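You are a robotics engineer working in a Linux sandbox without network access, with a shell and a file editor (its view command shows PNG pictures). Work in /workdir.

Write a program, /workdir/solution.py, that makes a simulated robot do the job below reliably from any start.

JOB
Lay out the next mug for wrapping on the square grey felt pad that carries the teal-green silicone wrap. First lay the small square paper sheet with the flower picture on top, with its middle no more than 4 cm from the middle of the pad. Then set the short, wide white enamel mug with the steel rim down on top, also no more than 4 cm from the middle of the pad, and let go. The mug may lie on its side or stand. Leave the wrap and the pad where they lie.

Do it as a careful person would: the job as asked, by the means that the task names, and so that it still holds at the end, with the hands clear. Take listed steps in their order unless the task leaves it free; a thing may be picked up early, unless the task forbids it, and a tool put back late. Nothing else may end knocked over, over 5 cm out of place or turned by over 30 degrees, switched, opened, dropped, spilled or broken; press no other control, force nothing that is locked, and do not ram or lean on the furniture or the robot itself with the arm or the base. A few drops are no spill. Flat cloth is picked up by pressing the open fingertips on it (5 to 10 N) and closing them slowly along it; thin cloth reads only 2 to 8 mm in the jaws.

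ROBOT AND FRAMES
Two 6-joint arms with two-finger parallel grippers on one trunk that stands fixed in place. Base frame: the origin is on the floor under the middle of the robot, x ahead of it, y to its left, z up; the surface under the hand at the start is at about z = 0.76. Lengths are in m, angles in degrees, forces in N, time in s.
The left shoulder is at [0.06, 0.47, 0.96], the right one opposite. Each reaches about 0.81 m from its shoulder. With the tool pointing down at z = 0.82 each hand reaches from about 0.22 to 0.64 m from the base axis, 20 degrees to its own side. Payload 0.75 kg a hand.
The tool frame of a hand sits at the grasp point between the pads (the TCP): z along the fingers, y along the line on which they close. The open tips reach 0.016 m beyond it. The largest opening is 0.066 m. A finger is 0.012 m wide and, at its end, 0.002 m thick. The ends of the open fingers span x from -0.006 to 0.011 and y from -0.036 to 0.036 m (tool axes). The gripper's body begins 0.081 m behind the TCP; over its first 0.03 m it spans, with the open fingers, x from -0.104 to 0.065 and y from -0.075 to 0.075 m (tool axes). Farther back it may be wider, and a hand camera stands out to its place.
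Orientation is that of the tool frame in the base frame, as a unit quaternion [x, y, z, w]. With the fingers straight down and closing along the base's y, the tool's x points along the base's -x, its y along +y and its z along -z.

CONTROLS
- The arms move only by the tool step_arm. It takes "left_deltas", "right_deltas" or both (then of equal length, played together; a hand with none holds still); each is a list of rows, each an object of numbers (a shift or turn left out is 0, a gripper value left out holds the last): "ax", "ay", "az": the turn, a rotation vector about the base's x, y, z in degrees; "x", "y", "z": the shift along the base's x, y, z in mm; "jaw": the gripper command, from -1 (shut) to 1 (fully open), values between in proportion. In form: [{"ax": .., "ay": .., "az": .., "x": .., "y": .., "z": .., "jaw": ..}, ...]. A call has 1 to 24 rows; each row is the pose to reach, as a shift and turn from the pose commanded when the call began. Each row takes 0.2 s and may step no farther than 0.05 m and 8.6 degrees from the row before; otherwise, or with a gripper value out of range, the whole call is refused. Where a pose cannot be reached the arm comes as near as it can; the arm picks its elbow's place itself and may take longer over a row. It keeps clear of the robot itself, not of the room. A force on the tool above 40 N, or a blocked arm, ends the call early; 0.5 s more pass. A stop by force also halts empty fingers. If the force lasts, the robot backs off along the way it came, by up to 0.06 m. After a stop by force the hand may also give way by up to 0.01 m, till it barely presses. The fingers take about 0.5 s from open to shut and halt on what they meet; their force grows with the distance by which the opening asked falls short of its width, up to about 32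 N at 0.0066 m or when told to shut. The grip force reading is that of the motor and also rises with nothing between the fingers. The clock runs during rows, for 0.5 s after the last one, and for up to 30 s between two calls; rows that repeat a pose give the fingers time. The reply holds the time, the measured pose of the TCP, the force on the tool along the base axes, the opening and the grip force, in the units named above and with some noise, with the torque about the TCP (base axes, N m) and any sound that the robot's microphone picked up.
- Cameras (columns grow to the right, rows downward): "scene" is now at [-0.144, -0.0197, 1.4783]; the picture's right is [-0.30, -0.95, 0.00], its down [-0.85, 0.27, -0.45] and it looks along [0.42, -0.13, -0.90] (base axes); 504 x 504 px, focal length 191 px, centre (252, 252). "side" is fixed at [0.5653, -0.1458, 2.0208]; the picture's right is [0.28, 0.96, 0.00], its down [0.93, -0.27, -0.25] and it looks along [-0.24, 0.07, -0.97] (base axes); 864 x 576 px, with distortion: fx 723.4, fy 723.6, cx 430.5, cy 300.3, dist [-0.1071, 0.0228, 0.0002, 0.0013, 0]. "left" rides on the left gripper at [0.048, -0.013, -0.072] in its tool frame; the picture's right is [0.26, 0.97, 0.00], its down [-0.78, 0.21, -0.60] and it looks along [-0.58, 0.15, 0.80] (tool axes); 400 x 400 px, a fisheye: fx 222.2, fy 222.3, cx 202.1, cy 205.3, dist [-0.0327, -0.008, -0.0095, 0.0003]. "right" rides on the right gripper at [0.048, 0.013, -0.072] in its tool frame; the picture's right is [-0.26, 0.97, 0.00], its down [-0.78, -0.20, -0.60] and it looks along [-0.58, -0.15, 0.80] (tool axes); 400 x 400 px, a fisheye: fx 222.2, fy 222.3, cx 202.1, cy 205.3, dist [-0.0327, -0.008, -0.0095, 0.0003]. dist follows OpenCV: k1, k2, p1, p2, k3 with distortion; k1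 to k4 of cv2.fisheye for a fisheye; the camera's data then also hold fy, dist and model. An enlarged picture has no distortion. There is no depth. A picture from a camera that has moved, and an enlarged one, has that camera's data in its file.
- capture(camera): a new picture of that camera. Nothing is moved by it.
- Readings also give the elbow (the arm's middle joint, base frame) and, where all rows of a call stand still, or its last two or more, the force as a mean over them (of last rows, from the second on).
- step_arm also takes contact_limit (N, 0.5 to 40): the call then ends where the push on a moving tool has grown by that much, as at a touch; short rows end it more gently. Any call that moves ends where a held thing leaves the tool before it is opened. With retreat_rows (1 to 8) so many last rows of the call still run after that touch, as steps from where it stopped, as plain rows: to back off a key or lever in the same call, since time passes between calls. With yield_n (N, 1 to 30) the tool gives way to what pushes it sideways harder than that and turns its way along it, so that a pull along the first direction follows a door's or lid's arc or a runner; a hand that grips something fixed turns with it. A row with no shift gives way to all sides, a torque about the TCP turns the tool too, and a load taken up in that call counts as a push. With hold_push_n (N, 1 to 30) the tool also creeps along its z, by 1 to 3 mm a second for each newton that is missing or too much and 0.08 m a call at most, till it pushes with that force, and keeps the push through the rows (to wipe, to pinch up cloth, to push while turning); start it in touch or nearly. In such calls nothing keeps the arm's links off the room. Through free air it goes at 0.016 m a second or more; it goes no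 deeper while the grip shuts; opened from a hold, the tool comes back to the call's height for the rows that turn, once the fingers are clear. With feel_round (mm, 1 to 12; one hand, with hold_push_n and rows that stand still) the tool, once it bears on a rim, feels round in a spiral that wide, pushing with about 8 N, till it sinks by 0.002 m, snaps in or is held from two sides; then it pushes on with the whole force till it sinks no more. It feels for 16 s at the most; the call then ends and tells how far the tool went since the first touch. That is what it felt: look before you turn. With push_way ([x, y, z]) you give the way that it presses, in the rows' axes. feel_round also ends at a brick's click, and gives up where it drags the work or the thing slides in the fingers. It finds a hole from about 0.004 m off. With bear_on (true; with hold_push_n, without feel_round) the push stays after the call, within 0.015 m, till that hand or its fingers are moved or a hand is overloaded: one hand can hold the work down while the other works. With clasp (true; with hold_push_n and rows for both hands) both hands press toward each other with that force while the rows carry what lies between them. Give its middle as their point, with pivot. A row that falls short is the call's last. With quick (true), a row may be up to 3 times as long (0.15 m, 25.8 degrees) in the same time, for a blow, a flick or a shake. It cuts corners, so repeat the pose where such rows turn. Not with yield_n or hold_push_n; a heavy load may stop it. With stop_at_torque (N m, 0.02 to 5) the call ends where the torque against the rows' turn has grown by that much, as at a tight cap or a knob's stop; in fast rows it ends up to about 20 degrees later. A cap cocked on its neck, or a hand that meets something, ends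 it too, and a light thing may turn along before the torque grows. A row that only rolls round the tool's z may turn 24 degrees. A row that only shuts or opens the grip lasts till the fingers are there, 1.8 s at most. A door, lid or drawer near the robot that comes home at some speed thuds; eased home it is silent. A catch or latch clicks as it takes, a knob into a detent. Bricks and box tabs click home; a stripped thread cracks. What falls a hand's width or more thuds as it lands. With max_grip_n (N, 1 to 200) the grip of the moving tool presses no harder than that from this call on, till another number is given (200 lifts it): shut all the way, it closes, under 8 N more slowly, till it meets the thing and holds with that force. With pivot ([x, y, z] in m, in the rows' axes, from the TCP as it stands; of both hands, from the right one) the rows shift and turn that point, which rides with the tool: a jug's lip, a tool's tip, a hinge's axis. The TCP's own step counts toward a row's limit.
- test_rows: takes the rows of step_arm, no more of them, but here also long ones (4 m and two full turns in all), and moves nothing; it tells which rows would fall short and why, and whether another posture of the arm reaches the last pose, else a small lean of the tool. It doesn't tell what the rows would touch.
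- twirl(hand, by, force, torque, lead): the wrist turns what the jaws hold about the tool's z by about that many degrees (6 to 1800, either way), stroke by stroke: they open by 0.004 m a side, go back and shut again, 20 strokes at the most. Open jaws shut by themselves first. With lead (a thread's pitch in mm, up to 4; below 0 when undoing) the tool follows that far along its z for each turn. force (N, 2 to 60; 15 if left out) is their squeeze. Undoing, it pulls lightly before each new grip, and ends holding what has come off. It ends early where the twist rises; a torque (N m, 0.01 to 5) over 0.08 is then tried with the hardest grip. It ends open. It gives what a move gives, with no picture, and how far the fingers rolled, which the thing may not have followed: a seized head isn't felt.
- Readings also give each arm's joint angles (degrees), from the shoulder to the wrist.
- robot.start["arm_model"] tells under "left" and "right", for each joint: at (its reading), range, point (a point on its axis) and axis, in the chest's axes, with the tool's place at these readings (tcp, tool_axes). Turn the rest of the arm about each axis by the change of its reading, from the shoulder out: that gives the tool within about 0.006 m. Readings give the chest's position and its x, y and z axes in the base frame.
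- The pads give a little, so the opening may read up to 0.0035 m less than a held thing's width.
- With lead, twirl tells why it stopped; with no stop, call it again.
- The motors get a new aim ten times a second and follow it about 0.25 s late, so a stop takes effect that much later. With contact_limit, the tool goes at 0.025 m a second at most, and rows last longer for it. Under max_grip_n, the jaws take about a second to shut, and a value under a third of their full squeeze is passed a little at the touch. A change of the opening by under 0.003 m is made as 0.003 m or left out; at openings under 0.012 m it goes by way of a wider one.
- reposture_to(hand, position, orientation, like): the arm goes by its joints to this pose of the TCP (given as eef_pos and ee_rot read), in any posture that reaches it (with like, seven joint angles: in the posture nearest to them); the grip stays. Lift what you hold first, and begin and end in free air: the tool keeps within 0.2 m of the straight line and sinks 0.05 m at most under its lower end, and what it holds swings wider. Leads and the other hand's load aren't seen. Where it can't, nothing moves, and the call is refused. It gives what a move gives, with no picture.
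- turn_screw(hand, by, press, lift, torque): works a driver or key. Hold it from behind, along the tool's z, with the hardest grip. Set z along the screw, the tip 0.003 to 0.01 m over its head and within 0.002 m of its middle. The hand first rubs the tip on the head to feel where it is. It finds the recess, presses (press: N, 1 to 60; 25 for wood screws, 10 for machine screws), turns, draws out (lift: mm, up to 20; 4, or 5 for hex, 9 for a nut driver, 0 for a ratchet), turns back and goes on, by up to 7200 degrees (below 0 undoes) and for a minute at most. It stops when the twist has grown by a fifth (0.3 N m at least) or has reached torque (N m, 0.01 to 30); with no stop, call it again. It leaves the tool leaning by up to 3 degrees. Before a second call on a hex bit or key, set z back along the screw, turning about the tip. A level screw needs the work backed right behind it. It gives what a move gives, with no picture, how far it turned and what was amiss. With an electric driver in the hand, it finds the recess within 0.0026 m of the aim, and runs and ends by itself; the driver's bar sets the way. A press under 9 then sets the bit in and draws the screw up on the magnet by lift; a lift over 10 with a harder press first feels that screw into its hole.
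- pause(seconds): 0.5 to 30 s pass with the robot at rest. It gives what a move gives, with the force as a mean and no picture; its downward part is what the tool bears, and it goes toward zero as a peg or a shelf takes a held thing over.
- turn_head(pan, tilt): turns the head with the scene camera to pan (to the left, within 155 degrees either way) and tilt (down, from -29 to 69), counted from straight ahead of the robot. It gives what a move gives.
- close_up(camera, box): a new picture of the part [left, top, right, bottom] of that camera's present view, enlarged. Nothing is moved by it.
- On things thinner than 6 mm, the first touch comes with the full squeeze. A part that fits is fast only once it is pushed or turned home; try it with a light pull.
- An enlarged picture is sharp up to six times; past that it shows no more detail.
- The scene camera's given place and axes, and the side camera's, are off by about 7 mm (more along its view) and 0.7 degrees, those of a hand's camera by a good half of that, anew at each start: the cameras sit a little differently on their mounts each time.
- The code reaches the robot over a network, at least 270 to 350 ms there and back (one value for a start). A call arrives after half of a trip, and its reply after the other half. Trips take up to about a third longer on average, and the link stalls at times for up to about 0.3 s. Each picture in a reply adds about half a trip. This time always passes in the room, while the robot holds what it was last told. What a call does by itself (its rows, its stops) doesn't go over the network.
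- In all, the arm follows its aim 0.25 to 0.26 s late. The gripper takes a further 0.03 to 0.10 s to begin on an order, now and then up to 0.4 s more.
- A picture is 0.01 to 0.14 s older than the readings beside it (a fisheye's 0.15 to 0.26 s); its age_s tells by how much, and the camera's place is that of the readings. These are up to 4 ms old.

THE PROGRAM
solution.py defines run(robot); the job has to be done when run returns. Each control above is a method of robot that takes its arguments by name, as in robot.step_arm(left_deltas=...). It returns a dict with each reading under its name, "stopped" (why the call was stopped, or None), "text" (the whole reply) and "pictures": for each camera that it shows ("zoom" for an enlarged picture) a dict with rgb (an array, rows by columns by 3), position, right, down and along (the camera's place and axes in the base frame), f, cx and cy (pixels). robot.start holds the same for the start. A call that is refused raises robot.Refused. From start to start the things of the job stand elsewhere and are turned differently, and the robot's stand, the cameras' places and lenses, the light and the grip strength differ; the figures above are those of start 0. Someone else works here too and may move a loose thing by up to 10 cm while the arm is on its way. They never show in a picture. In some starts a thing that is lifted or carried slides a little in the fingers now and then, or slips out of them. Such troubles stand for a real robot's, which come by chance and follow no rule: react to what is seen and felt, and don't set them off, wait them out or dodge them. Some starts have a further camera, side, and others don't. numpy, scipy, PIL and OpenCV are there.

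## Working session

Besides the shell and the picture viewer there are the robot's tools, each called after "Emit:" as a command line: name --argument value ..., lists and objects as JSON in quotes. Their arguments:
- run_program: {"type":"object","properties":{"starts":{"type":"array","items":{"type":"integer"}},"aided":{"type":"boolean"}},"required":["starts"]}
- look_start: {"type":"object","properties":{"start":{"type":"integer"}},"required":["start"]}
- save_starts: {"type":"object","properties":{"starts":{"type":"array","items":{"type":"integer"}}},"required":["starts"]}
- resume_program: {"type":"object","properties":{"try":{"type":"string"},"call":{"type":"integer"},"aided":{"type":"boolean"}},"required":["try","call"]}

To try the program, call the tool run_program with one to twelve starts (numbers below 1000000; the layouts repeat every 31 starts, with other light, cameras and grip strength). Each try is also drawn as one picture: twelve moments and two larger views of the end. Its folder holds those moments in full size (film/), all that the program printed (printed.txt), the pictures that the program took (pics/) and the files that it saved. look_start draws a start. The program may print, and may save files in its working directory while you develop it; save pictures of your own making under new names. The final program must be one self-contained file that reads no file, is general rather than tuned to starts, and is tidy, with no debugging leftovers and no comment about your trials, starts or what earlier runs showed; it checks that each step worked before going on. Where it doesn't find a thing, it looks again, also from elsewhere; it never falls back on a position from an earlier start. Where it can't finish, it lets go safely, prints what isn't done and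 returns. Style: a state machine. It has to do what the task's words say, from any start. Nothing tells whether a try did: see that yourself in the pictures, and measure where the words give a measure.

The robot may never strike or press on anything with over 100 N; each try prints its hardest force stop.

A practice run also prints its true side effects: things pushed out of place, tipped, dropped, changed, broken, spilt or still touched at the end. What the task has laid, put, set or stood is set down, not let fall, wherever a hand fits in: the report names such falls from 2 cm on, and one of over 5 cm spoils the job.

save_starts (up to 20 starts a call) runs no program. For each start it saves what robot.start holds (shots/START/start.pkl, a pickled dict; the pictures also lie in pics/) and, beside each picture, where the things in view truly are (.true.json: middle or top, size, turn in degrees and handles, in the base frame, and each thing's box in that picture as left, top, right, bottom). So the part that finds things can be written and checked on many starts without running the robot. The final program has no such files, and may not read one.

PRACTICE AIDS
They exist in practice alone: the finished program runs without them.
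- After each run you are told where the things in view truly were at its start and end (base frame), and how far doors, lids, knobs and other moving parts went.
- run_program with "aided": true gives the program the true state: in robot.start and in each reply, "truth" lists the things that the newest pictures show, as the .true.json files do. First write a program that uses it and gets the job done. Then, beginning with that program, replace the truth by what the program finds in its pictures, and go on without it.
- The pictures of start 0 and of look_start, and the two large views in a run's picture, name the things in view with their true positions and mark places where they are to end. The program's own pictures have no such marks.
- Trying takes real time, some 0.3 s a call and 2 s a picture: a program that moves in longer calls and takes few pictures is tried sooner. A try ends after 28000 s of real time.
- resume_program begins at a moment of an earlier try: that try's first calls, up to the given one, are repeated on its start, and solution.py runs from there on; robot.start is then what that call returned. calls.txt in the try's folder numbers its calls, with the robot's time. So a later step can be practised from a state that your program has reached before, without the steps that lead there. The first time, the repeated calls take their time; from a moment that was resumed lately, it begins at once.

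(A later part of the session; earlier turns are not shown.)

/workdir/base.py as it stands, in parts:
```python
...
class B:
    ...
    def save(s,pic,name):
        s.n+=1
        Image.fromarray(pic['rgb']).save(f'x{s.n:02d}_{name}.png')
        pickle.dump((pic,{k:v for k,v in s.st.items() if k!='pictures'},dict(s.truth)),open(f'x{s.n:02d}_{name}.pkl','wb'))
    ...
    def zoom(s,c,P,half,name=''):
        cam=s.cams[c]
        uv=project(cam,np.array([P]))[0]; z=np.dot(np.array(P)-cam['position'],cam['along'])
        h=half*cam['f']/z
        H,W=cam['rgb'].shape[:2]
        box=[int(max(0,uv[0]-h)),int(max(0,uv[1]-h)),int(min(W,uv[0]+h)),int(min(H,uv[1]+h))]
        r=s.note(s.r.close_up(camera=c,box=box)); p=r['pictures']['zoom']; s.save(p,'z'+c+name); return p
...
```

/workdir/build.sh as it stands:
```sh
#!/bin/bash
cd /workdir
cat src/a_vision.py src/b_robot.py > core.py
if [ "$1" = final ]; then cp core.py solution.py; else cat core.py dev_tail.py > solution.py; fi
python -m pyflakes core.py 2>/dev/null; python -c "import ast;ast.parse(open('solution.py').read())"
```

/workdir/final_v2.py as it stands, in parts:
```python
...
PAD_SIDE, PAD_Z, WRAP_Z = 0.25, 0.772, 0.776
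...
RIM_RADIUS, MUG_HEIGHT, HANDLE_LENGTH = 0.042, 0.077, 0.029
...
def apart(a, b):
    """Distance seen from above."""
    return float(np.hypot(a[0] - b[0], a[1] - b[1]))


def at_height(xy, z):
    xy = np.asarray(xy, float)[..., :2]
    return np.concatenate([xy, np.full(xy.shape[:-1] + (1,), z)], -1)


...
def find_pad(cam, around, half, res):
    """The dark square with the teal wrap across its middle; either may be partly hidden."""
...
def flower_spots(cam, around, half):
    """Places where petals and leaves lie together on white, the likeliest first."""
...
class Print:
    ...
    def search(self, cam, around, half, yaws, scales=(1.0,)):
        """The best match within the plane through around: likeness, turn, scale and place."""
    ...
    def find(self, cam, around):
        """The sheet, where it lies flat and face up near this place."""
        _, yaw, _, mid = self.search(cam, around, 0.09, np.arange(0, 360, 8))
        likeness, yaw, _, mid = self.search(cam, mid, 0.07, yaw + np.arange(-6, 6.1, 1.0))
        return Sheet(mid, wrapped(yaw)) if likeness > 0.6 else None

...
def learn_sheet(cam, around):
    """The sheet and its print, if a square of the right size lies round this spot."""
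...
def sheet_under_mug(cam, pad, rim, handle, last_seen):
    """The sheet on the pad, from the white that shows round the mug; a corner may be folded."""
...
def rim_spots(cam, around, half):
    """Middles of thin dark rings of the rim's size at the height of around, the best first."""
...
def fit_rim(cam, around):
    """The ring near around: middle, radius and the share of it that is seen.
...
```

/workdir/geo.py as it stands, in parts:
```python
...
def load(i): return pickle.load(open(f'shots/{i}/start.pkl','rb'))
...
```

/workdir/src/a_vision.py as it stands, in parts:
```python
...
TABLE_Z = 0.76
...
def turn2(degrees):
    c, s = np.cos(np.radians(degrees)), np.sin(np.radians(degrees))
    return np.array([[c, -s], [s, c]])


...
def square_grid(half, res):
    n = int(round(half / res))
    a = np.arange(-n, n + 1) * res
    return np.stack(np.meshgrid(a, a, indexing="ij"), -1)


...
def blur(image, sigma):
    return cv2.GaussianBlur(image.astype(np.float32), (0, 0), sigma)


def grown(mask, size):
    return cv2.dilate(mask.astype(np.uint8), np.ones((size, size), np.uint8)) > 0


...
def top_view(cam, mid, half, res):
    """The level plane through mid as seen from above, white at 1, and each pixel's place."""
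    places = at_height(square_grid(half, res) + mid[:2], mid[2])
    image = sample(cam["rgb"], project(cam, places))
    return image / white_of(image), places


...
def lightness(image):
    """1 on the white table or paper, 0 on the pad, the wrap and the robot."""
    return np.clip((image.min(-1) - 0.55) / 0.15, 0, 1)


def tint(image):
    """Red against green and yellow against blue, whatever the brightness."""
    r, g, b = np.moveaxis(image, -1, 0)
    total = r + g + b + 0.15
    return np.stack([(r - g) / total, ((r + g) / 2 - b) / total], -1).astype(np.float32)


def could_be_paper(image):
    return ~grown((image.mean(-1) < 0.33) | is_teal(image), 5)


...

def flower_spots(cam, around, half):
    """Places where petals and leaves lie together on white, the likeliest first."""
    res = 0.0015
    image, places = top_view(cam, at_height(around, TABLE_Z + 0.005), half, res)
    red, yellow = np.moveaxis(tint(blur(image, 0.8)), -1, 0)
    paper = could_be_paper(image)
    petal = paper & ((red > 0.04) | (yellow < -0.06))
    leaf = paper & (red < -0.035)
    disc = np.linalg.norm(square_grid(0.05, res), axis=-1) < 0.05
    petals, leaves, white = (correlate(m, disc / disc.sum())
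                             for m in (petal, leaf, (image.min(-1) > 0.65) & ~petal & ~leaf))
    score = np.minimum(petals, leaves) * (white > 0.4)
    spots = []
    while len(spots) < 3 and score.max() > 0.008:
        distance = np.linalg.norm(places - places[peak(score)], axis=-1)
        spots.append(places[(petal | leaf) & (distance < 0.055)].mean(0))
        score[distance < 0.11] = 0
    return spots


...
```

```bash
cd /workdir && python - <<'E'
from PIL import Image, ImageDraw
import glob
ns=['028','029','040','041','043','044','081','082','083','122','123','125','161','162','163','196','197','198','233','234','235','304','305','306']
W=6;S=300
im=Image.new('RGB',(W*S,(len(ns)+W-1)//W*S))
for i,n in enumerate(ns):
    p=Image.open(f'runs/029_start3018/pics/{n}_zoom.png').convert('RGB').resize((S,S))
    ImageDraw.Draw(p).text((3,3),n,fill=(255,0,0))
    im.paste(p,(i%W*S,i//W*S))
im.save('/tmp/m.png')
E
cat runs/029_start3018/pics/040_zoom.json
```

```text
{"position": [-0.1303, -0.0, 1.4889], "right": [-0.0006, -1.0, 0.0], "down": [-0.8194, 0.0005, -0.5732], "along": [0.5732, -0.0004, -0.8194], "f": 899.1, "cx": 300.3, "cy": 196.8, "age_s": 0.024}
```

View /tmp/m.png

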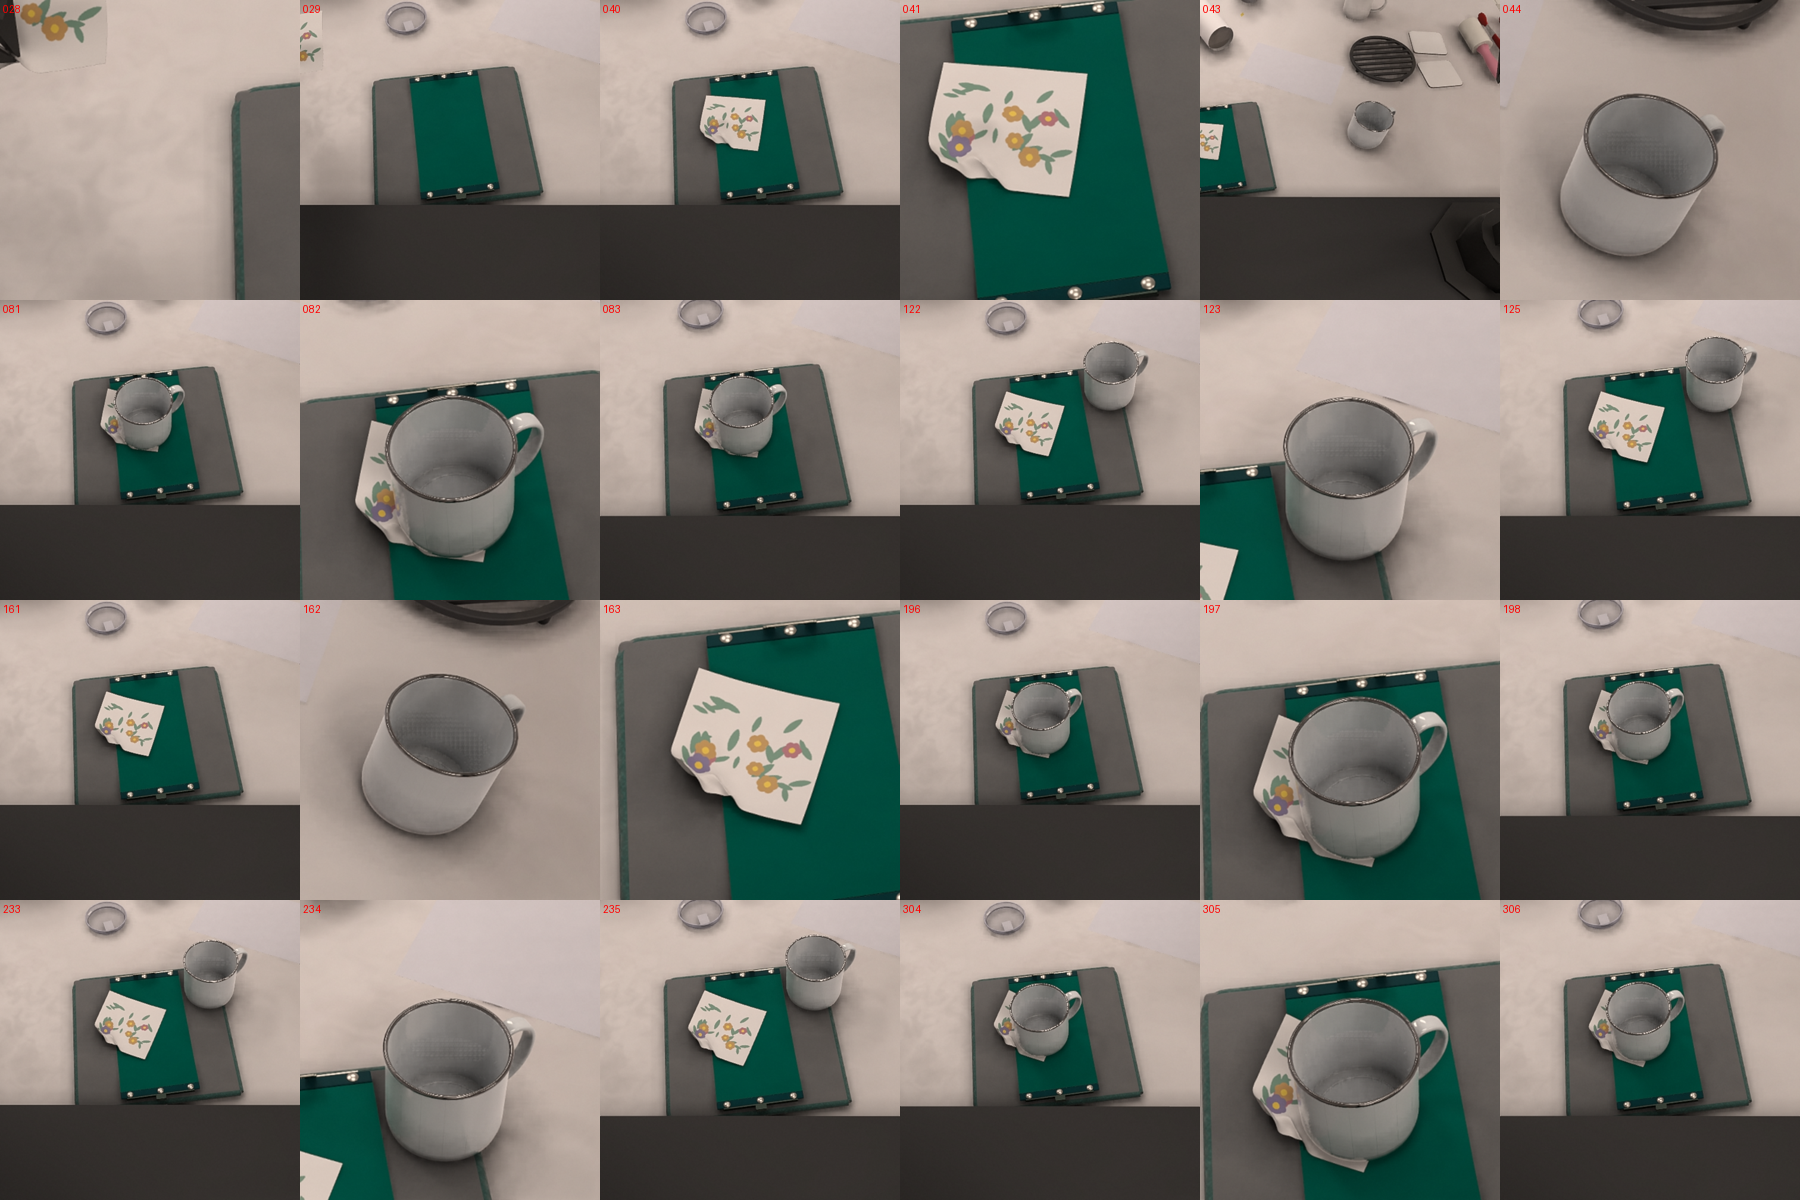

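```bash
cd /workdir && cp final_v2.py /tmp/fv2.py && python - <<'E'
import sys; sys.path.insert(0,'/tmp')
from fv2 import *
import json
from PIL import Image
def cam(n,k='zoom'):
    d=json.load(open(f'runs/029_start3018/pics/{n}_{k}.json'))
    c={k:(np.array(v) if isinstance(v,list) else v) for k,v in d.items()}
    c['rgb']=np.array(Image.open(f'runs/029_start3018/pics/{n}_{k}.png').convert('RGB'))
    return c
c=cam('006'); r=find_pad(c,np.array([0.42,0.28,0.76]),0.5,0.004); print(r)
pad=find_pad(cam('007'),r.mid,0.3,0.002);print(pad)
sp=flower_spots(cam('008'),np.array([0.42,0.28,0.76]),0.36);print(sp)
sheet,pr=learn_sheet(cam('009'),at_height(sp[0],0.761));print(sheet)
for p,s in (('040','041'),('161','163')):
    pad=find_pad(cam(p),pad.mid,0.3,0.002)
    c=cam(s)
    print(pr.search(c,pad.mid+[0,0,0.001],0.09,np.arange(0,360,8)))
    sh=pr.find(c,pad.mid+[0,0,0.001]);print(pad,sh,apart(sh.mid,pad.mid))
for p,m,s in (('081','082','083'),('196','197','198'),('304','305','306')):
    pad=find_pad(cam(p),pad.mid,0.3,0.002)
    c=cam(m); spot=rim_spots(c,at_height(pad.mid,WRAP_Z+MUG_HEIGHT),0.11)[0]; rim=fit_rim(c,spot)[0]
    u=sheet_under_mug(cam(s),pad,rim,-70,sh.mid); print(pad.mid,rim,u,apart(u.mid,pad.mid))
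E
python - <<'E'
from PIL import Image, ImageDraw
ns=['009_zoom','010_left','013_left','016_left','019_left','022_left','028_zoom','041_zoom']
W=4;S=450
im=Image.new('RGB',(W*S,(len(ns)+W-1)//W*S))
for i,n in enumerate(ns):
    p=Image.open(f'/workdir/runs/029_start3018/pics/{n}.png').convert('RGB').resize((S,S))
    ImageDraw.Draw(p).text((3,3),n,fill=(255,0,0))
    im.paste(p,(i%W*S,i//W*S))
im.save('/tmp/m.png')
E
```

```text
Pad(mid=array([0.344, 0.044, 0.776]), yaw=np.float64(7.5))
Pad(mid=array([0.344, 0.044, 0.776]), yaw=np.float64(7.5))
[array([0.39568033, 0.20699672, 0.765     ]), array([0.39666667, 0.28648485, 0.765     ])]
Sheet(mid=array([0.40941394, 0.23111915, 0.761     ]), yaw=4.859484424446325)
(np.float32(0.9239313), np.int64(352), 1.0, array([0.358, 0.049, 0.777]))
Pad(mid=array([0.344, 0.044, 0.776]), yaw=np.float64(7.5)) Sheet(mid=array([0.359, 0.05 , 0.777]), yaw=np.float64(-5.0)) 0.016155494421403523
(np.float32(0.9561536), np.int64(352), 1.0, array([0.347, 0.057, 0.777]))
Pad(mid=array([0.344, 0.044, 0.776]), yaw=np.float64(7.5)) Sheet(mid=array([0.346, 0.057, 0.777]), yaw=np.float64(-12.0)) 0.013152946437965904
[0.344 0.044 0.776] [0.34400831 0.05218935 0.853     ] Sheet(mid=array([0.368, 0.078, 0.776]), yaw=np.float64(81.0)) 0.04161730409336964
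[0.344 0.044 0.776] [0.33423729 0.05536915 0.853     ] Sheet(mid=array([0.364, 0.084, 0.776]), yaw=np.float64(78.0)) 0.04472135954999581
[0.344 0.044 0.776] [0.3331121 0.0559757 0.853    ] Sheet(mid=array([0.362, 0.082, 0.776]), yaw=np.float64(75.0)) 0.04204759208325729
```

View /tmp/m.png

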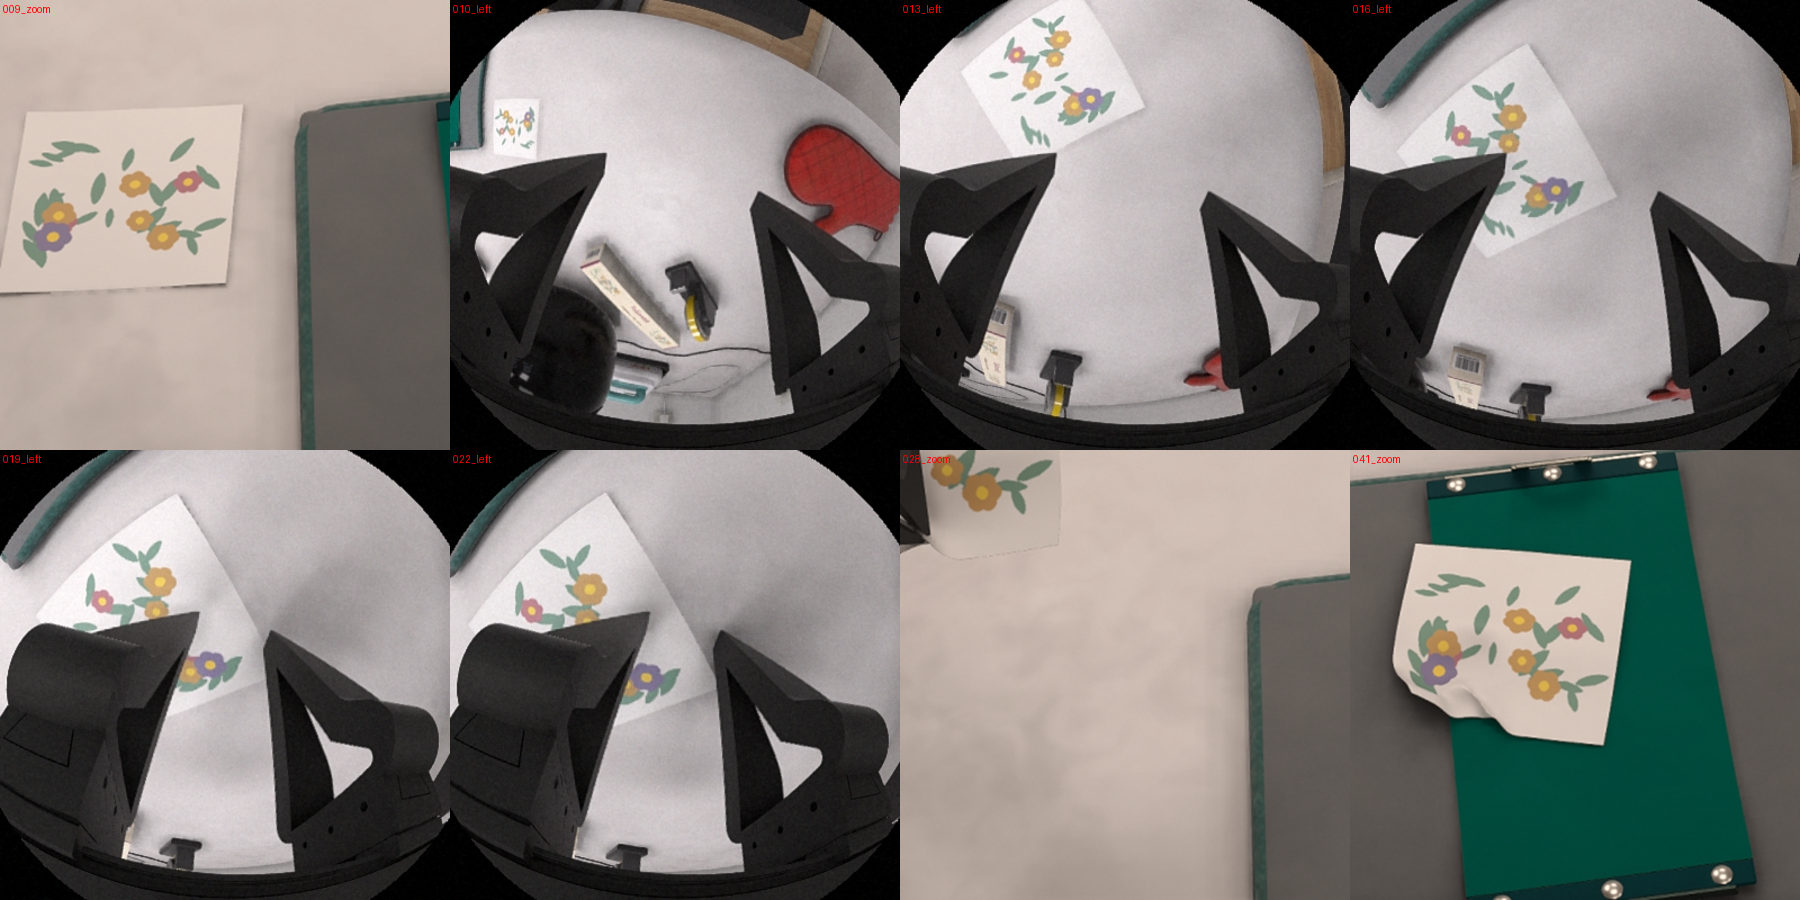

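```bash
cd /workdir && ls shots | tr '\n' ' '; echo; ls shots/0 shots/0/pics; python - <<'E'
import json,glob
d=json.load(open(glob.glob('/workdir/shots/11/pics/*scene*.true.json')[0]))
print(json.dumps(d)[:1500])
E
ls runs | wc -l; for r in runs/02[2-9]*; do echo -n "$r: "; ls $r/pics/*.png 2>/dev/null | xargs -n1 basename | sed -n 4,11p | tr '\n' ' '; echo; done | tail -70
```

```text
0 1 10 11 12 13 14 15 16 17 18 19 2 20 21 22 23 24 25 26 27 28 29 3 30 31 32 33 34 35 36 37 38 39 4 5 6 7 8 9 
shots/0:
pics
start.pkl

shots/0/pics:
000_left.json
000_left.png
000_left.true.json
000_right.json
000_right.png
000_right.true.json
000_scene.json
000_scene.png
000_scene.true.json
000_side.json
000_side.png
000_side.true.json
{"time_s": 0.0, "things": [{"name": "coaster transfer sheet", "centre": [0.4, 0.26, 0.761], "corners": [[0.453, 0.213, 0.761], [0.447, 0.312, 0.762], [0.348, 0.307, 0.762], [0.353, 0.207, 0.762]], "top_z": 0.762, "own_corners": [[0.447, 0.312, 0.762], [0.453, 0.213, 0.761], [0.353, 0.207, 0.762], [0.348, 0.307, 0.762]], "lies_open": 1.0, "box": [139, 254, 168, 281]}, {"name": "pressing pad", "centre": [0.335, 0.044, 0.766], "size": [0.25, 0.25, 0.012], "yaw": 8.0, "tilt": 0, "foot_top_z": [0.76, 0.772], "box": [175, 239, 258, 310]}, {"name": "enamel mug", "centre": [0.381, -0.334, 0.799], "size": [0.112, 0.083, 0.078], "yaw": -62.0, "tilt": 0, "foot_top_z": [0.76, 0.838], "box": [297, 229, 325, 259]}, {"name": "teal silicone wrap hasp", "centre": [0.444, 0.06, 0.786], "handles": [[0.44, 0.06, 0.793]], "moves": "turns", "axis": [0.15, -0.99, 0.0], "pivot": [0.451, 0.062, 0.775], "now": 124.1, "shut_open": [0.0, -80.0]}, {"name": "teal silicone wrap latch bar", "centre": [0.445, 0.061, 0.776], "size": [0.011, 0.119, 0.008], "yaw": 9.0, "tilt": 0, "foot_top_z":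 [0.772, 0.78], "box": [191, 243, 222, 252]}, {"name": "teal silicone wrap", "centre": [0.335, 0.044, 0.774], "corners": [[0.447, 0.001, 0.778], [0.429, 0.118, 0.778], [0.223, 0.087, 0.778], [0.241, -0.03, 0.778]], "top_z": 0.778, "own_corners": [[0.241, -0.03, 0.778], [0.447, 0.001, 0.778], [0.429, 0.118, 0.778], [0.223, 0.087, 0.778]], "lies_open": 1.0, "box": [192, 245, 238, 301]}, {"name": "butcher paper sheet", "centr
107
runs/022_start22: 000_side.png 005_scene.png 006_zoom.png 007_zoom.png 008_zoom.png 009_zoom.png 010_left.png 013_left.png 
runs/022_start23: 000_side.png 005_scene.png 006_zoom.png 007_zoom.png 008_zoom.png 009_zoom.png 010_left.png 013_left.png 
runs/022_start24: 000_side.png 005_scene.png 006_zoom.png 007_zoom.png 008_zoom.png 009_zoom.png 010_left.png 013_left.png 
runs/022_start25: 000_side.png 005_scene.png 006_zoom.png 007_zoom.png 008_zoom.png 009_zoom.png 010_left.png 013_left.png 
runs/023_start23: 
runs/024_start23: 059_right.png 062_right.png 063_right.png 065_right.png 
runs/025_start23: 000_side.png 005_scene.png 006_zoom.png 007_zoom.png 008_zoom.png 009_zoom.png 010_left.png 013_left.png 
runs/025_start24: 000_side.png 005_scene.png 006_zoom.png 007_zoom.png 008_zoom.png 009_zoom.png 010_left.png 013_left.png 
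runs/025_start25: 000_side.png 005_scene.png 006_zoom.png 007_zoom.png 008_zoom.png 009_zoom.png 010_left.png 013_left.png 
runs/025_start26: 000_side.png 005_scene.png 006_zoom.png 007_zoom.png 008_zoom.png 009_zoom.png 010_left.png 013_left.png 
runs/025_start27: 000_side.png 005_scene.png 006_zoom.png 007_zoom.png 008_zoom.png 009_zoom.png 010_left.png 013_left.png 
runs/025_start28: 000_side.png 005_scene.png 006_zoom.png 007_zoom.png 008_zoom.png 009_zoom.png 010_left.png 013_left.png 
runs/026_start29: 000_side.png 005_scene.png 006_zoom.png 007_zoom.png 008_zoom.png 009_zoom.png 010_left.png 013_left.png 
runs/026_start30: 000_side.png 005_scene.png 006_zoom.png 007_zoom.png 008_zoom.png 009_zoom.png 010_left.png 013_left.png 
runs/026_start32: 000_side.png 005_scene.png 006_zoom.png 007_zoom.png 008_zoom.png 009_zoom.png 010_left.png 013_left.png 
runs/026_start33: 000_side.png 005_scene.png 006_zoom.png 007_zoom.png 008_zoom.png 009_zoom.png 010_left.png 013_left.png 
runs/026_start34: 000_side.png 005_scene.png 006_zoom.png 007_zoom.png 008_zoom.png 009_zoom.png 010_left.png 013_left.png 
runs/026_start35: 000_side.png 005_scene.png 006_zoom.png 007_zoom.png 008_zoom.png 009_zoom.png 010_left.png 013_left.png 
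runs/026_start36: 000_side.png 005_scene.png 006_zoom.png 007_zoom.png 008_zoom.png 009_zoom.png 010_left.png 013_left.png 
runs/026_start37: 000_side.png 005_scene.png 006_zoom.png 007_zoom.png 008_zoom.png 009_zoom.png 010_left.png 013_left.png 
runs/026_start39: 000_side.png 005_scene.png 006_zoom.png 007_zoom.png 008_zoom.png 009_zoom.png 010_left.png 013_left.png 
runs/026_start40: 000_side.png 005_scene.png 006_zoom.png 007_zoom.png 008_zoom.png 009_zoom.png 010_left.png 013_left.png 
runs/026_start41: 000_side.png 005_scene.png 006_zoom.png 007_zoom.png 008_zoom.png 009_zoom.png 010_left.png 013_left.png 
runs/026_start42: 000_side.png 005_scene.png 006_zoom.png 007_zoom.png 008_zoom.png 009_zoom.png 010_left.png 013_left.png 
runs/027_start2015: 000_side.png 005_scene.png 006_zoom.png 007_zoom.png 008_zoom.png 009_zoom.png 010_left.png 013_left.png 
runs/027_start2016: 000_side.png 005_scene.png 006_zoom.png 007_zoom.png 008_zoom.png 009_zoom.png 010_left.png 013_left.png 
runs/027_start2020: 000_side.png 005_scene.png 006_zoom.png 007_zoom.png 008_zoom.png 009_zoom.png 010_left.png 013_left.png 
runs/027_start2022: 000_side.png 007_scene.png 008_zoom.png 009_zoom.png 010_zoom.png 011_zoom.png 012_left.png 015_left.png 
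runs/027_start2028: 000_side.png 005_scene.png 006_zoom.png 007_zoom.png 008_zoom.png 009_zoom.png 010_left.png 013_left.png 
runs/027_start2030: 000_side.png 005_scene.png 006_zoom.png 007_zoom.png 008_zoom.png 009_zoom.png 010_left.png 013_left.png 
runs/027_start2031: 000_side.png 005_scene.png 006_zoom.png 007_zoom.png 008_zoom.png 009_zoom.png 010_left.png 013_left.png 
runs/027_start2032: 000_side.png 005_scene.png 006_zoom.png 007_zoom.png 008_zoom.png 009_zoom.png 010_left.png 013_left.png 
runs/027_start2033: 000_side.png 005_scene.png 006_zoom.png 007_zoom.png 008_zoom.png 009_zoom.png 010_left.png 013_left.png 
runs/027_start2037: 000_side.png 005_scene.png 006_zoom.png 007_zoom.png 008_zoom.png 009_zoom.png 010_left.png 013_left.png 
runs/027_start2040: 000_side.png 005_scene.png 006_zoom.png 007_zoom.png 008_zoom.png 009_zoom.png 010_left.png 013_left.png 
runs/027_start2044: 000_side.png 005_scene.png 006_zoom.png 007_zoom.png 008_zoom.png 009_zoom.png 010_left.png 013_left.png 
runs/028_start2022: 000_side.png 007_scene.png 008_zoom.png 009_zoom.png 010_zoom.png 011_zoom.png 012_left.png 015_left.png 
runs/028_start30: 000_side.png 005_scene.png 006_zoom.png 007_zoom.png 008_zoom.png 009_zoom.png 010_left.png 013_left.png 
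runs/029_start3009: 000_side.png 005_scene.png 006_zoom.png 007_zoom.png 008_zoom.png 009_zoom.png 010_left.png 013_left.png 
runs/029_start3010: 000_side.png 005_scene.png 006_zoom.png 007_zoom.png 008_zoom.png 009_zoom.png 010_left.png 013_left.png 
runs/029_start3011: 000_side.png 005_scene.png 006_zoom.png 007_zoom.png 008_zoom.png 009_zoom.png 010_left.png 013_left.png 
runs/029_start3013: 000_side.png 005_scene.png 006_zoom.png 007_zoom.png 008_zoom.png 009_zoom.png 010_left.png 013_left.png 
runs/029_start3014: 000_side.png 007_scene.png 008_zoom.png 009_zoom.png 010_zoom.png 011_zoom.png 012_left.png 015_left.png 
runs/029_start3015: 000_side.png 005_scene.png 006_zoom.png 007_zoom.png 008_zoom.png 009_zoom.png 010_left.png 013_left.png 
runs/029_start3016: 000_side.png 005_scene.png 006_zoom.png 007_zoom.png 008_zoom.png 009_zoom.png 010_left.png 013_left.png 
runs/029_start3017: 000_side.png 005_scene.png 006_zoom.png 007_zoom.png 008_zoom.png 009_zoom.png 010_left.png 013_left.png 
runs/029_start3018: 000_side.png 005_scene.png 006_zoom.png 007_zoom.png 008_zoom.png 009_zoom.png 010_left.png 013_left.png 
runs/029_start3019: 000_side.png 005_scene.png 006_zoom.png 007_zoom.png 008_zoom.png 009_zoom.png 010_left.png 013_left.png 
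runs/029_start3021: 000_side.png 005_scene.png 006_zoom.png 007_zoom.png 008_zoom.png 009_zoom.png 010_left.png 013_left.png 
runs/029_start3026: 000_side.png 005_scene.png 006_zoom.png 007_zoom.png 008_zoom.png 009_zoom.png 010_left.png 013_left.png 
```

```bash
cd /workdir && cp -r src src_v3 2>/dev/null; cat > tsheet.py <<'E'
"""offline: first sighting of the sheet on all recorded runs"""
import sys, json, glob, re, importlib
import numpy as np
from PIL import Image
def load(path):
    d=json.load(open(path[:-4]+'.json'))
    c={k:(np.array(v) if isinstance(v,list) else v) for k,v in d.items()}
    c['rgb']=np.array(Image.open(path).convert('RGB'))
    return c
def truth(start,name='coaster transfer sheet'):
    for f in glob.glob(f'shots/{start%31}/pics/*.true.json'):
        for t in json.load(open(f))['things']:
            if t['name']==name: return np.array(t['centre'])
def cases():
    seen=set()
    for r in sorted(glob.glob('runs/*'),reverse=True):
        s=int(r.split('start')[1])
        if s in seen: continue
        z=sorted(glob.glob(r+'/pics/*zoom.png'))
        n=[int(p.split('/')[-1][:3]) for p in z]
        if len(z)<4 or n[0]>12 or n[3]-n[0]!=3: continue
        f=[json.load(open(p[:-4]+'.json'))['f'] for p in z[:4]]
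        if abs(f[0]-f[2])>1 or f[3]<1500: continue
        seen.add(s)
        yield s,r,z[:4]
def one(a):
    s,r,z=a
    m=importlib.import_module(sys.argv[1])
    mid=np.array([0.42,0.28,0.76])
    wide=load(z[2])
    rough=m.find_pad(wide,mid,0.5,0.004); pad=m.find_pad(load(z[1]),rough.mid,0.3,0.002)
    bias=pad.mid-truth(s,'pressing pad'); bias[2]=0
    t=truth(s)+bias
    sp=m.flower_spots(wide,mid,0.36)
    sh,pr=m.learn_sheet(load(z[3]),m.at_height(sp[0],0.761))
    return s,s%31,len(sp),np.round((sp[0]-t)[:2]*1000),None if sh is None else np.round((sh.mid-t)[:2]*1000)
if __name__=='__main__':
    from multiprocessing import Pool
    with Pool(4) as p:
        for o in sorted(p.map(one,list(cases())),key=lambda o:o[1]): print(*o)
E
cp final_v2.py fv2.py; nproc; time python tsheet.py fv2
```

```text
2
2015 0 1 [-9. -0.] [-4. -1.]
1023 0 1 [-4. -1.] [ 2. -1.]
2016 1 1 [-6. -1.] [-1. -1.]
32 1 1 [-4. -3.] [ 0. -3.]
1 1 1 [-5.  1.] [0. 0.]
3009 2 1 [-3.  3.] [3. 2.]
33 2 1 [-2.  4.] [4. 3.]
2 2 1 [-6.  1.] [ 0. -1.]
3010 3 1 [-4. -3.] [ 1. -3.]
34 3 1 [1. 4.] [7. 3.]
3 3 1 [-9. -2.] [-4. -3.]
3011 4 1 [-11.   3.] [-6.  3.]
35 4 1 [-16.   5.] [-9.  6.]
4 4 1 [-5.  1.] [0. 1.]
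2020 5 1 [-5. -4.] [-0. -4.]
36 5 1 [-6. -1.] [-0. -2.]
5 5 1 [-7.  2.] [-2.  0.]
3013 6 1 [-6. -1.] [ 0. -3.]
37 6 1 [-6.  1.] [-1.  1.]
6 6 1 [-11.   3.] [-4.  1.]
3014 7 1 [-5. -7.] [ 3. -4.]
2022 7 1 [-7. -6.] [-1. -7.]
3015 8 1 [-6. -2.] [-1. -3.]
39 8 1 [-9. -2.] [-2. -3.]
8 8 1 [-8. -3.] [-2. -4.]
3016 9 1 [5. 0.] [13.  3.]
40 9 1 [-6. -0.] [-1. -1.]
9 9 1 [2. 5.] [9. 4.]
3017 10 1 [-7. -6.] [-1. -6.]
41 10 1 [-9.  2.] [-2.  1.]
10 10 1 [-5.  1.] [ 1. -1.]
3018 11 2 [-13. -53.] [  0. -29.]
42 11 1 [-9. -4.] [-1. -1.]
11 11 1 [-14.   0.] [-4.  3.]
3019 12 1 [-0.  2.] [5. 2.]
12 12 1 [-3. -1.] [ 2. -1.]
2028 13 2 [-11. -45.] [  1. -19.]
13 13 1 [-3.  1.] [2. 0.]
3021 14 1 [-10.   3.] [-3.  3.]
14 14 1 [-15.  -5.] [-7. -2.]
2030 15 1 [ -9. -31.] [ -1. -14.]
15 15 1 [-10.   2.] [-3.  1.]
2031 16 1 [-2.  0.] [ 3. -1.]
16 16 1 [-6.  2.] [1. 1.]
2032 17 1 [-5.  2.] [1. 2.]
17 17 1 [-4. -5.] [ 4. -3.]
2033 18 1 [-4.  2.] [1. 1.]
18 18 1 [-3.  3.] [1. 3.]
3026 19 1 [-8.  2.] [-2.  2.]
19 19 1 [-9.  5.] [-3.  5.]
20 20 1 [-13.   2.] [-6.  1.]
21 21 1 [-6.  2.] [-0.  2.]
2037 22 1 [-12.  -3.] [-2. -1.]
22 22 1 [-5. -2.] [ 1. -2.]
23 23 1 [-5.  4.] [-1.  3.]
1015 23 1 [-5. -2.] [ 1. -3.]
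24 24 1 [-5. -1.] [ 1. -3.]
1016 24 1 [-11.  -2.] [-1. -0.]
2040 25 1 [-6. -1.] [ 2. -1.]
25 25 1 [-6.  2.] [-1.  1.]
1017 25 1 [-1. -3.] [ 5. -4.]
26 26 1 [-6. -5.] [ 3. -3.]
1018 26 2 [-5.  2.] [1. 1.]
27 27 1 [ -7. -29.] [-2. -0.]
1019 27 1 [-10.  -2.] [-1. -0.]
28 28 1 [-1. -0.] [7. 2.]
1020 28 1 [-4. -0.] [ 1. -0.]
2044 29 1 [-1.  3.] [4. 2.]
29 29 1 [-8. -0.] [2. 2.]
1021 29 1 [-1. -2.] [ 5. -3.]
30 30 1 [-10.   1.] [-3. -1.]
1022 30 1 [-8.  6.] [-2.  5.]
real	0m45.759s
user	1m26.073s
sys	0m1.546s
```

```bash
cd /workdir && python - <<'E'
p='src/a_vision.py'
s=open(p).read()
old=s[s.index('def flower_spots'):s.index('    disc = np.linalg.norm(square_grid(0.05, res)')]
new='''def petals_and_leaves(image, res):
    """Where these colours show with white on all sides, as the pad's green edging has not."""
    red, yellow = np.moveaxis(tint(blur(image, 0.0012 / res)), -1, 0)
    span = 2 * int(0.02 / res) + 1
    paper = could_be_paper(image) & ~grown(~grown(image.min(-1) > 0.65, span), span + 2 * int(0.003 / res))
    return paper & ((red > 0.04) | (yellow < -0.06)), paper & (red < -0.035)


def flower_spots(cam, around, half):
    """Places where petals and leaves lie together on white, the likeliest first."""
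    res = 0.0015
    image, places = top_view(cam, at_height(around, TABLE_Z + 0.005), half, res)
    petal, leaf = petals_and_leaves(image, res)
'''
s=s.replace(old,new)
open(p,'w').write(s)
E
./build.sh final; cat > tsheet2.py <<'E'
import sys; sys.argv=['x','core']
from tsheet import *
import core as m, fv2
def one(a):
    s,r,z=a
    mid=np.array([0.42,0.28,0.76])
    wide=load(z[2])
    t0=truth(s,'pressing pad')
    pad=m.find_pad(load(z[1]),t0,0.3,0.002)
    bias=pad.mid-t0; bias[2]=0
    t=truth(s)+bias
    sp=m.flower_spots(wide,mid,0.36)
    out=[s,s%31,len(sp),np.round((sp[0]-t)[:2]*1000)]
    c=load(z[3])
    for spot in (sp[0],fv2.flower_spots(wide,mid,0.36)[0]):
        around=m.at_height(spot,0.761)
        sh,pr=fv2.learn_sheet(c,around)
        if sh is None: out.append(None); continue
        image,places=m.top_view(c,sh.mid,0.08,0.001)
        ink=np.logical_or(*m.petals_and_leaves(image,0.001))
        d=np.abs((places-sh.mid)[...,:2]@m.turn2(sh.yaw)).max(-1)
        out+=[np.round((sh.mid-t)[:2]*1000),'inkmax %.1f out %.3f dark %.3f |'%(np.percentile(d[ink],99.5)*1000,(d[ink]>0.049).mean(),(m.lightness(image)[(d>0.044)&(d<0.049)]<0.5).mean())]
    return out
if __name__=='__main__':
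    from multiprocessing import Pool
    with Pool(2) as p:
        for o in sorted(p.map(one,list(cases())),key=lambda o:o[1]): print(*o)
E
python tsheet2.py
```

```text
2015 0 1 [-7.  1.] [-2.  0.] inkmax 80.9 out 0.063 dark 0.003 | [-2.  0.] inkmax 80.9 out 0.063 dark 0.003 |
1023 0 1 [-4. -2.] [ 2. -2.] inkmax 80.8 out 0.051 dark 0.003 | [ 2. -2.] inkmax 80.8 out 0.051 dark 0.003 |
2016 1 1 [-7. -1.] [-2. -1.] inkmax 78.6 out 0.228 dark 0.004 | [-2. -1.] inkmax 78.6 out 0.228 dark 0.004 |
32 1 1 [-5. -3.] [-1. -3.] inkmax 78.0 out 0.209 dark 0.009 | [-1. -3.] inkmax 78.0 out 0.209 dark 0.009 |
1 1 1 [-4.  1.] [1. 0.] inkmax 78.9 out 0.193 dark 0.003 | [1. 0.] inkmax 78.9 out 0.193 dark 0.003 |
3009 2 1 [-5.  4.] [1. 3.] inkmax 43.1 out 0.000 dark 0.005 | [1. 3.] inkmax 43.1 out 0.000 dark 0.005 |
33 2 1 [-2.  5.] [4. 4.] inkmax 44.0 out 0.000 dark 0.005 | [4. 4.] inkmax 44.0 out 0.000 dark 0.005 |
2 2 1 [-6. -0.] [ 0. -2.] inkmax 43.0 out 0.000 dark 0.005 | [ 0. -2.] inkmax 43.0 out 0.000 dark 0.005 |
3010 3 1 [-4. -3.] [ 1. -3.] inkmax 43.1 out 0.000 dark 0.003 | [ 1. -3.] inkmax 43.1 out 0.000 dark 0.003 |
34 3 1 [1. 4.] [7. 3.] inkmax 43.1 out 0.000 dark 0.005 | [7. 3.] inkmax 43.1 out 0.000 dark 0.005 |
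3 3 1 [-9. -2.] [-4. -3.] inkmax 42.2 out 0.000 dark 0.003 | [-4. -3.] inkmax 42.2 out 0.000 dark 0.003 |
3011 4 1 [-10.   3.] [-5.  3.] inkmax 43.9 out 0.000 dark 0.004 | [-5.  3.] inkmax 43.9 out 0.000 dark 0.004 |
35 4 1 [-15.   5.] [-8.  6.] inkmax 43.8 out 0.000 dark 0.004 | [-8.  6.] inkmax 43.8 out 0.000 dark 0.004 |
4 4 1 [-6.  1.] [-1.  1.] inkmax 43.3 out 0.000 dark 0.004 | [-1.  1.] inkmax 43.3 out 0.000 dark 0.004 |
2020 5 1 [-5. -3.] [-0. -3.] inkmax 80.7 out 0.036 dark 0.003 | [-0. -3.] inkmax 80.7 out 0.036 dark 0.003 |
36 5 1 [-6. -0.] [-0. -1.] inkmax 79.6 out 0.043 dark 0.002 | [-0. -1.] inkmax 79.6 out 0.043 dark 0.002 |
5 5 1 [-7.  3.] [-2.  1.] inkmax 78.9 out 0.018 dark 0.005 | [-2.  1.] inkmax 78.9 out 0.018 dark 0.005 |
3013 6 1 [-6. -1.] [ 0. -3.] inkmax 79.6 out 0.117 dark 0.004 | [ 0. -3.] inkmax 79.6 out 0.117 dark 0.004 |
37 6 1 [-6.  1.] [-1.  1.] inkmax 79.7 out 0.060 dark 0.006 | [-1.  1.] inkmax 79.7 out 0.060 dark 0.006 |
6 6 1 [-11.   3.] [-4.  1.] inkmax 79.7 out 0.101 dark 0.003 | [-4.  1.] inkmax 79.7 out 0.101 dark 0.003 |
3014 7 1 [-5. -7.] [ 3. -4.] inkmax 43.3 out 0.000 dark 0.003 | [ 3. -4.] inkmax 43.3 out 0.000 dark 0.003 |
2022 7 1 [-7. -6.] [-1. -7.] inkmax 42.3 out 0.000 dark 0.005 | [-1. -7.] inkmax 42.3 out 0.000 dark 0.005 |
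3015 8 1 [-6. -1.] [-1. -2.] inkmax 43.1 out 0.000 dark 0.003 | [-1. -2.] inkmax 43.1 out 0.000 dark 0.003 |
39 8 1 [-11.  -1.] [-4. -2.] inkmax 42.2 out 0.000 dark 0.003 | [-4. -2.] inkmax 42.2 out 0.000 dark 0.003 |
8 8 1 [-8. -2.] [-2. -3.] inkmax 42.9 out 0.000 dark 0.003 | [-2. -3.] inkmax 42.9 out 0.000 dark 0.003 |
3016 9 1 [6. 1.] [14.  4.] inkmax 77.5 out 0.265 dark 0.008 | [14.  4.] inkmax 77.5 out 0.265 dark 0.008 |
40 9 1 [-3.  1.] [ 2. -0.] inkmax 76.1 out 0.306 dark 0.003 | [ 2. -0.] inkmax 76.1 out 0.306 dark 0.003 |
9 9 1 [3. 4.] [10.  3.] inkmax 77.2 out 0.333 dark 0.005 | [10.  3.] inkmax 77.2 out 0.333 dark 0.005 |
3017 10 1 [-6. -6.] [ 0. -6.] inkmax 41.3 out 0.000 dark 0.014 | [ 0. -6.] inkmax 41.3 out 0.000 dark 0.014 |
41 10 1 [-10.   2.] [-3.  1.] inkmax 43.9 out 0.000 dark 0.005 | [-3.  1.] inkmax 43.9 out 0.000 dark 0.005 |
10 10 1 [-4.  1.] [ 2. -1.] inkmax 43.2 out 0.000 dark 0.003 | [ 2. -1.] inkmax 43.2 out 0.000 dark 0.003 |
3018 11 1 [-8. -2.] [-2. -3.] inkmax 81.1 out 0.141 dark 0.005 | [ -1. -29.] inkmax 67.3 out 0.321 dark 0.031 |
42 11 1 [-10.  -4.] [-2. -1.] inkmax 81.4 out 0.108 dark 0.005 | [-2. -1.] inkmax 81.4 out 0.108 dark 0.005 |
11 11 1 [-13.   0.] [-3.  3.] inkmax 81.6 out 0.091 dark 0.006 | [-3.  3.] inkmax 81.6 out 0.091 dark 0.006 |
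3019 12 1 [-1.  2.] [4. 2.] inkmax 44.2 out 0.000 dark 0.006 | [4. 2.] inkmax 44.2 out 0.000 dark 0.006 |
12 12 1 [-4. -1.] [ 1. -1.] inkmax 43.1 out 0.000 dark 0.003 | [ 1. -1.] inkmax 43.1 out 0.000 dark 0.003 |
2028 13 1 [-7. -1.] [-0. -4.] inkmax 80.2 out 0.087 dark 0.005 | [  1. -19.] inkmax 79.7 out 0.149 dark 0.122 |
13 13 1 [-3.  1.] [2. 0.] inkmax 79.9 out 0.083 dark 0.005 | [2. 0.] inkmax 79.9 out 0.083 dark 0.005 |
3021 14 1 [-11.   2.] [-4.  2.] inkmax 43.8 out 0.000 dark 0.004 | [-4.  2.] inkmax 43.8 out 0.000 dark 0.004 |
14 14 1 [-14.  -4.] [-6. -1.] inkmax 42.8 out 0.000 dark 0.002 | [-6. -1.] inkmax 42.8 out 0.000 dark 0.002 |
2030 15 1 [-7.  4.] [-1.  3.] inkmax 77.0 out 0.189 dark 0.005 | [  0. -13.] inkmax 57.6 out 0.151 dark 0.112 |
15 15 1 [-9.  3.] [-2.  2.] inkmax 76.1 out 0.183 dark 0.006 | [-2.  2.] inkmax 76.1 out 0.183 dark 0.006 |
2031 16 1 [-1.  0.] [ 4. -1.] inkmax 43.4 out 0.000 dark 0.004 | [ 4. -1.] inkmax 43.4 out 0.000 dark 0.004 |
16 16 1 [-5.  2.] [2. 1.] inkmax 43.0 out 0.000 dark 0.004 | [2. 1.] inkmax 43.0 out 0.000 dark 0.004 |
2032 17 1 [-4.  3.] [2. 3.] inkmax 43.2 out 0.000 dark 0.004 | [2. 3.] inkmax 43.2 out 0.000 dark 0.004 |
17 17 1 [-5. -4.] [ 3. -2.] inkmax 42.5 out 0.000 dark 0.003 | [ 3. -2.] inkmax 42.5 out 0.000 dark 0.003 |
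2033 18 1 [-5.  3.] [-0.  2.] inkmax 79.4 out 0.126 dark 0.004 | [-0.  2.] inkmax 79.4 out 0.126 dark 0.004 |
18 18 1 [-4.  2.] [-0.  2.] inkmax 79.7 out 0.217 dark 0.005 | [-0.  2.] inkmax 79.7 out 0.217 dark 0.005 |
3026 19 1 [-8.  3.] [-2.  3.] inkmax 44.1 out 0.000 dark 0.006 | [-2.  3.] inkmax 44.1 out 0.000 dark 0.006 |
19 19 1 [-9.  6.] [-3.  6.] inkmax 44.3 out 0.000 dark 0.009 | [-3.  6.] inkmax 44.3 out 0.000 dark 0.009 |
20 20 1 [-13.   2.] [-6.  1.] inkmax 43.0 out 0.000 dark 0.004 | [-6.  1.] inkmax 43.0 out 0.000 dark 0.004 |
21 21 1 [-8.  3.] [-2.  3.] inkmax 43.2 out 0.000 dark 0.005 | [-2.  3.] inkmax 43.2 out 0.000 dark 0.005 |
2037 22 1 [-11.  -3.] [-1. -1.] inkmax 71.7 out 0.167 dark 0.004 | [-1. -1.] inkmax 71.7 out 0.167 dark 0.004 |
22 22 1 [-4. -2.] [ 2. -2.] inkmax 71.1 out 0.206 dark 0.002 | [ 2. -2.] inkmax 71.1 out 0.206 dark 0.002 |
23 23 1 [-5.  3.] [-1.  2.] inkmax 43.6 out 0.000 dark 0.005 | [-1.  2.] inkmax 43.6 out 0.000 dark 0.005 |
1015 23 1 [-5. -1.] [ 1. -2.] inkmax 42.2 out 0.000 dark 0.003 | [ 1. -2.] inkmax 42.2 out 0.000 dark 0.003 |
24 24 1 [-6. -1.] [ 0. -3.] inkmax 80.3 out 0.067 dark 0.003 | [ 0. -3.] inkmax 80.3 out 0.067 dark 0.003 |
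1016 24 1 [-10.  -2.] [-0. -0.] inkmax 80.4 out 0.029 dark 0.004 | [-0. -0.] inkmax 80.4 out 0.029 dark 0.004 |
2040 25 1 [-5. -2.] [ 3. -2.] inkmax 81.0 out 0.009 dark 0.002 | [ 3. -2.] inkmax 81.0 out 0.009 dark 0.002 |
25 25 1 [-7.  1.] [-2. -0.] inkmax 43.0 out 0.000 dark 0.003 | [-2. -0.] inkmax 43.0 out 0.000 dark 0.003 |
1017 25 1 [-2. -2.] [ 4. -3.] inkmax 81.2 out 0.011 dark 0.003 | [ 4. -3.] inkmax 81.2 out 0.011 dark 0.003 |
26 26 1 [-6. -4.] [ 3. -2.] inkmax 43.3 out 0.000 dark 0.004 | [ 3. -2.] inkmax 43.3 out 0.000 dark 0.004 |
1018 26 1 [-5.  1.] [1. 0.] inkmax 43.8 out 0.000 dark 0.004 | [1. 0.] inkmax 43.8 out 0.000 dark 0.004 |
27 27 1 [-8.  0.] [-2. -1.] inkmax 73.7 out 0.188 dark 0.003 | [-2. -1.] inkmax 73.6 out 0.187 dark 0.003 |
1019 27 1 [-10.  -1.] [-1.  1.] inkmax 73.8 out 0.165 dark 0.005 | [-1.  1.] inkmax 73.8 out 0.165 dark 0.005 |
28 28 1 [-2.  1.] [6. 3.] inkmax 79.9 out 0.196 dark 0.008 | [6. 3.] inkmax 79.9 out 0.196 dark 0.008 |
1020 28 1 [-3. -1.] [ 2. -1.] inkmax 79.1 out 0.205 dark 0.004 | [ 2. -1.] inkmax 79.1 out 0.205 dark 0.004 |
2044 29 1 [-1.  3.] [4. 2.] inkmax 78.0 out 0.220 dark 0.006 | [4. 2.] inkmax 78.0 out 0.220 dark 0.006 |
29 29 1 [-8. -0.] [2. 2.] inkmax 77.7 out 0.210 dark 0.005 | [2. 2.] inkmax 77.7 out 0.210 dark 0.005 |
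1021 29 1 [-1. -2.] [ 5. -3.] inkmax 76.6 out 0.253 dark 0.002 | [ 5. -3.] inkmax 76.6 out 0.253 dark 0.002 |
30 30 1 [-9. -0.] [-2. -2.] inkmax 82.5 out 0.015 dark 0.003 | [-2. -2.] inkmax 82.5 out 0.015 dark 0.003 |
1022 30 1 [-9.  7.] [-3.  6.] inkmax 44.2 out 0.000 dark 0.007 | [-3.  6.] inkmax 44.2 out 0.000 dark 0.007 |
```

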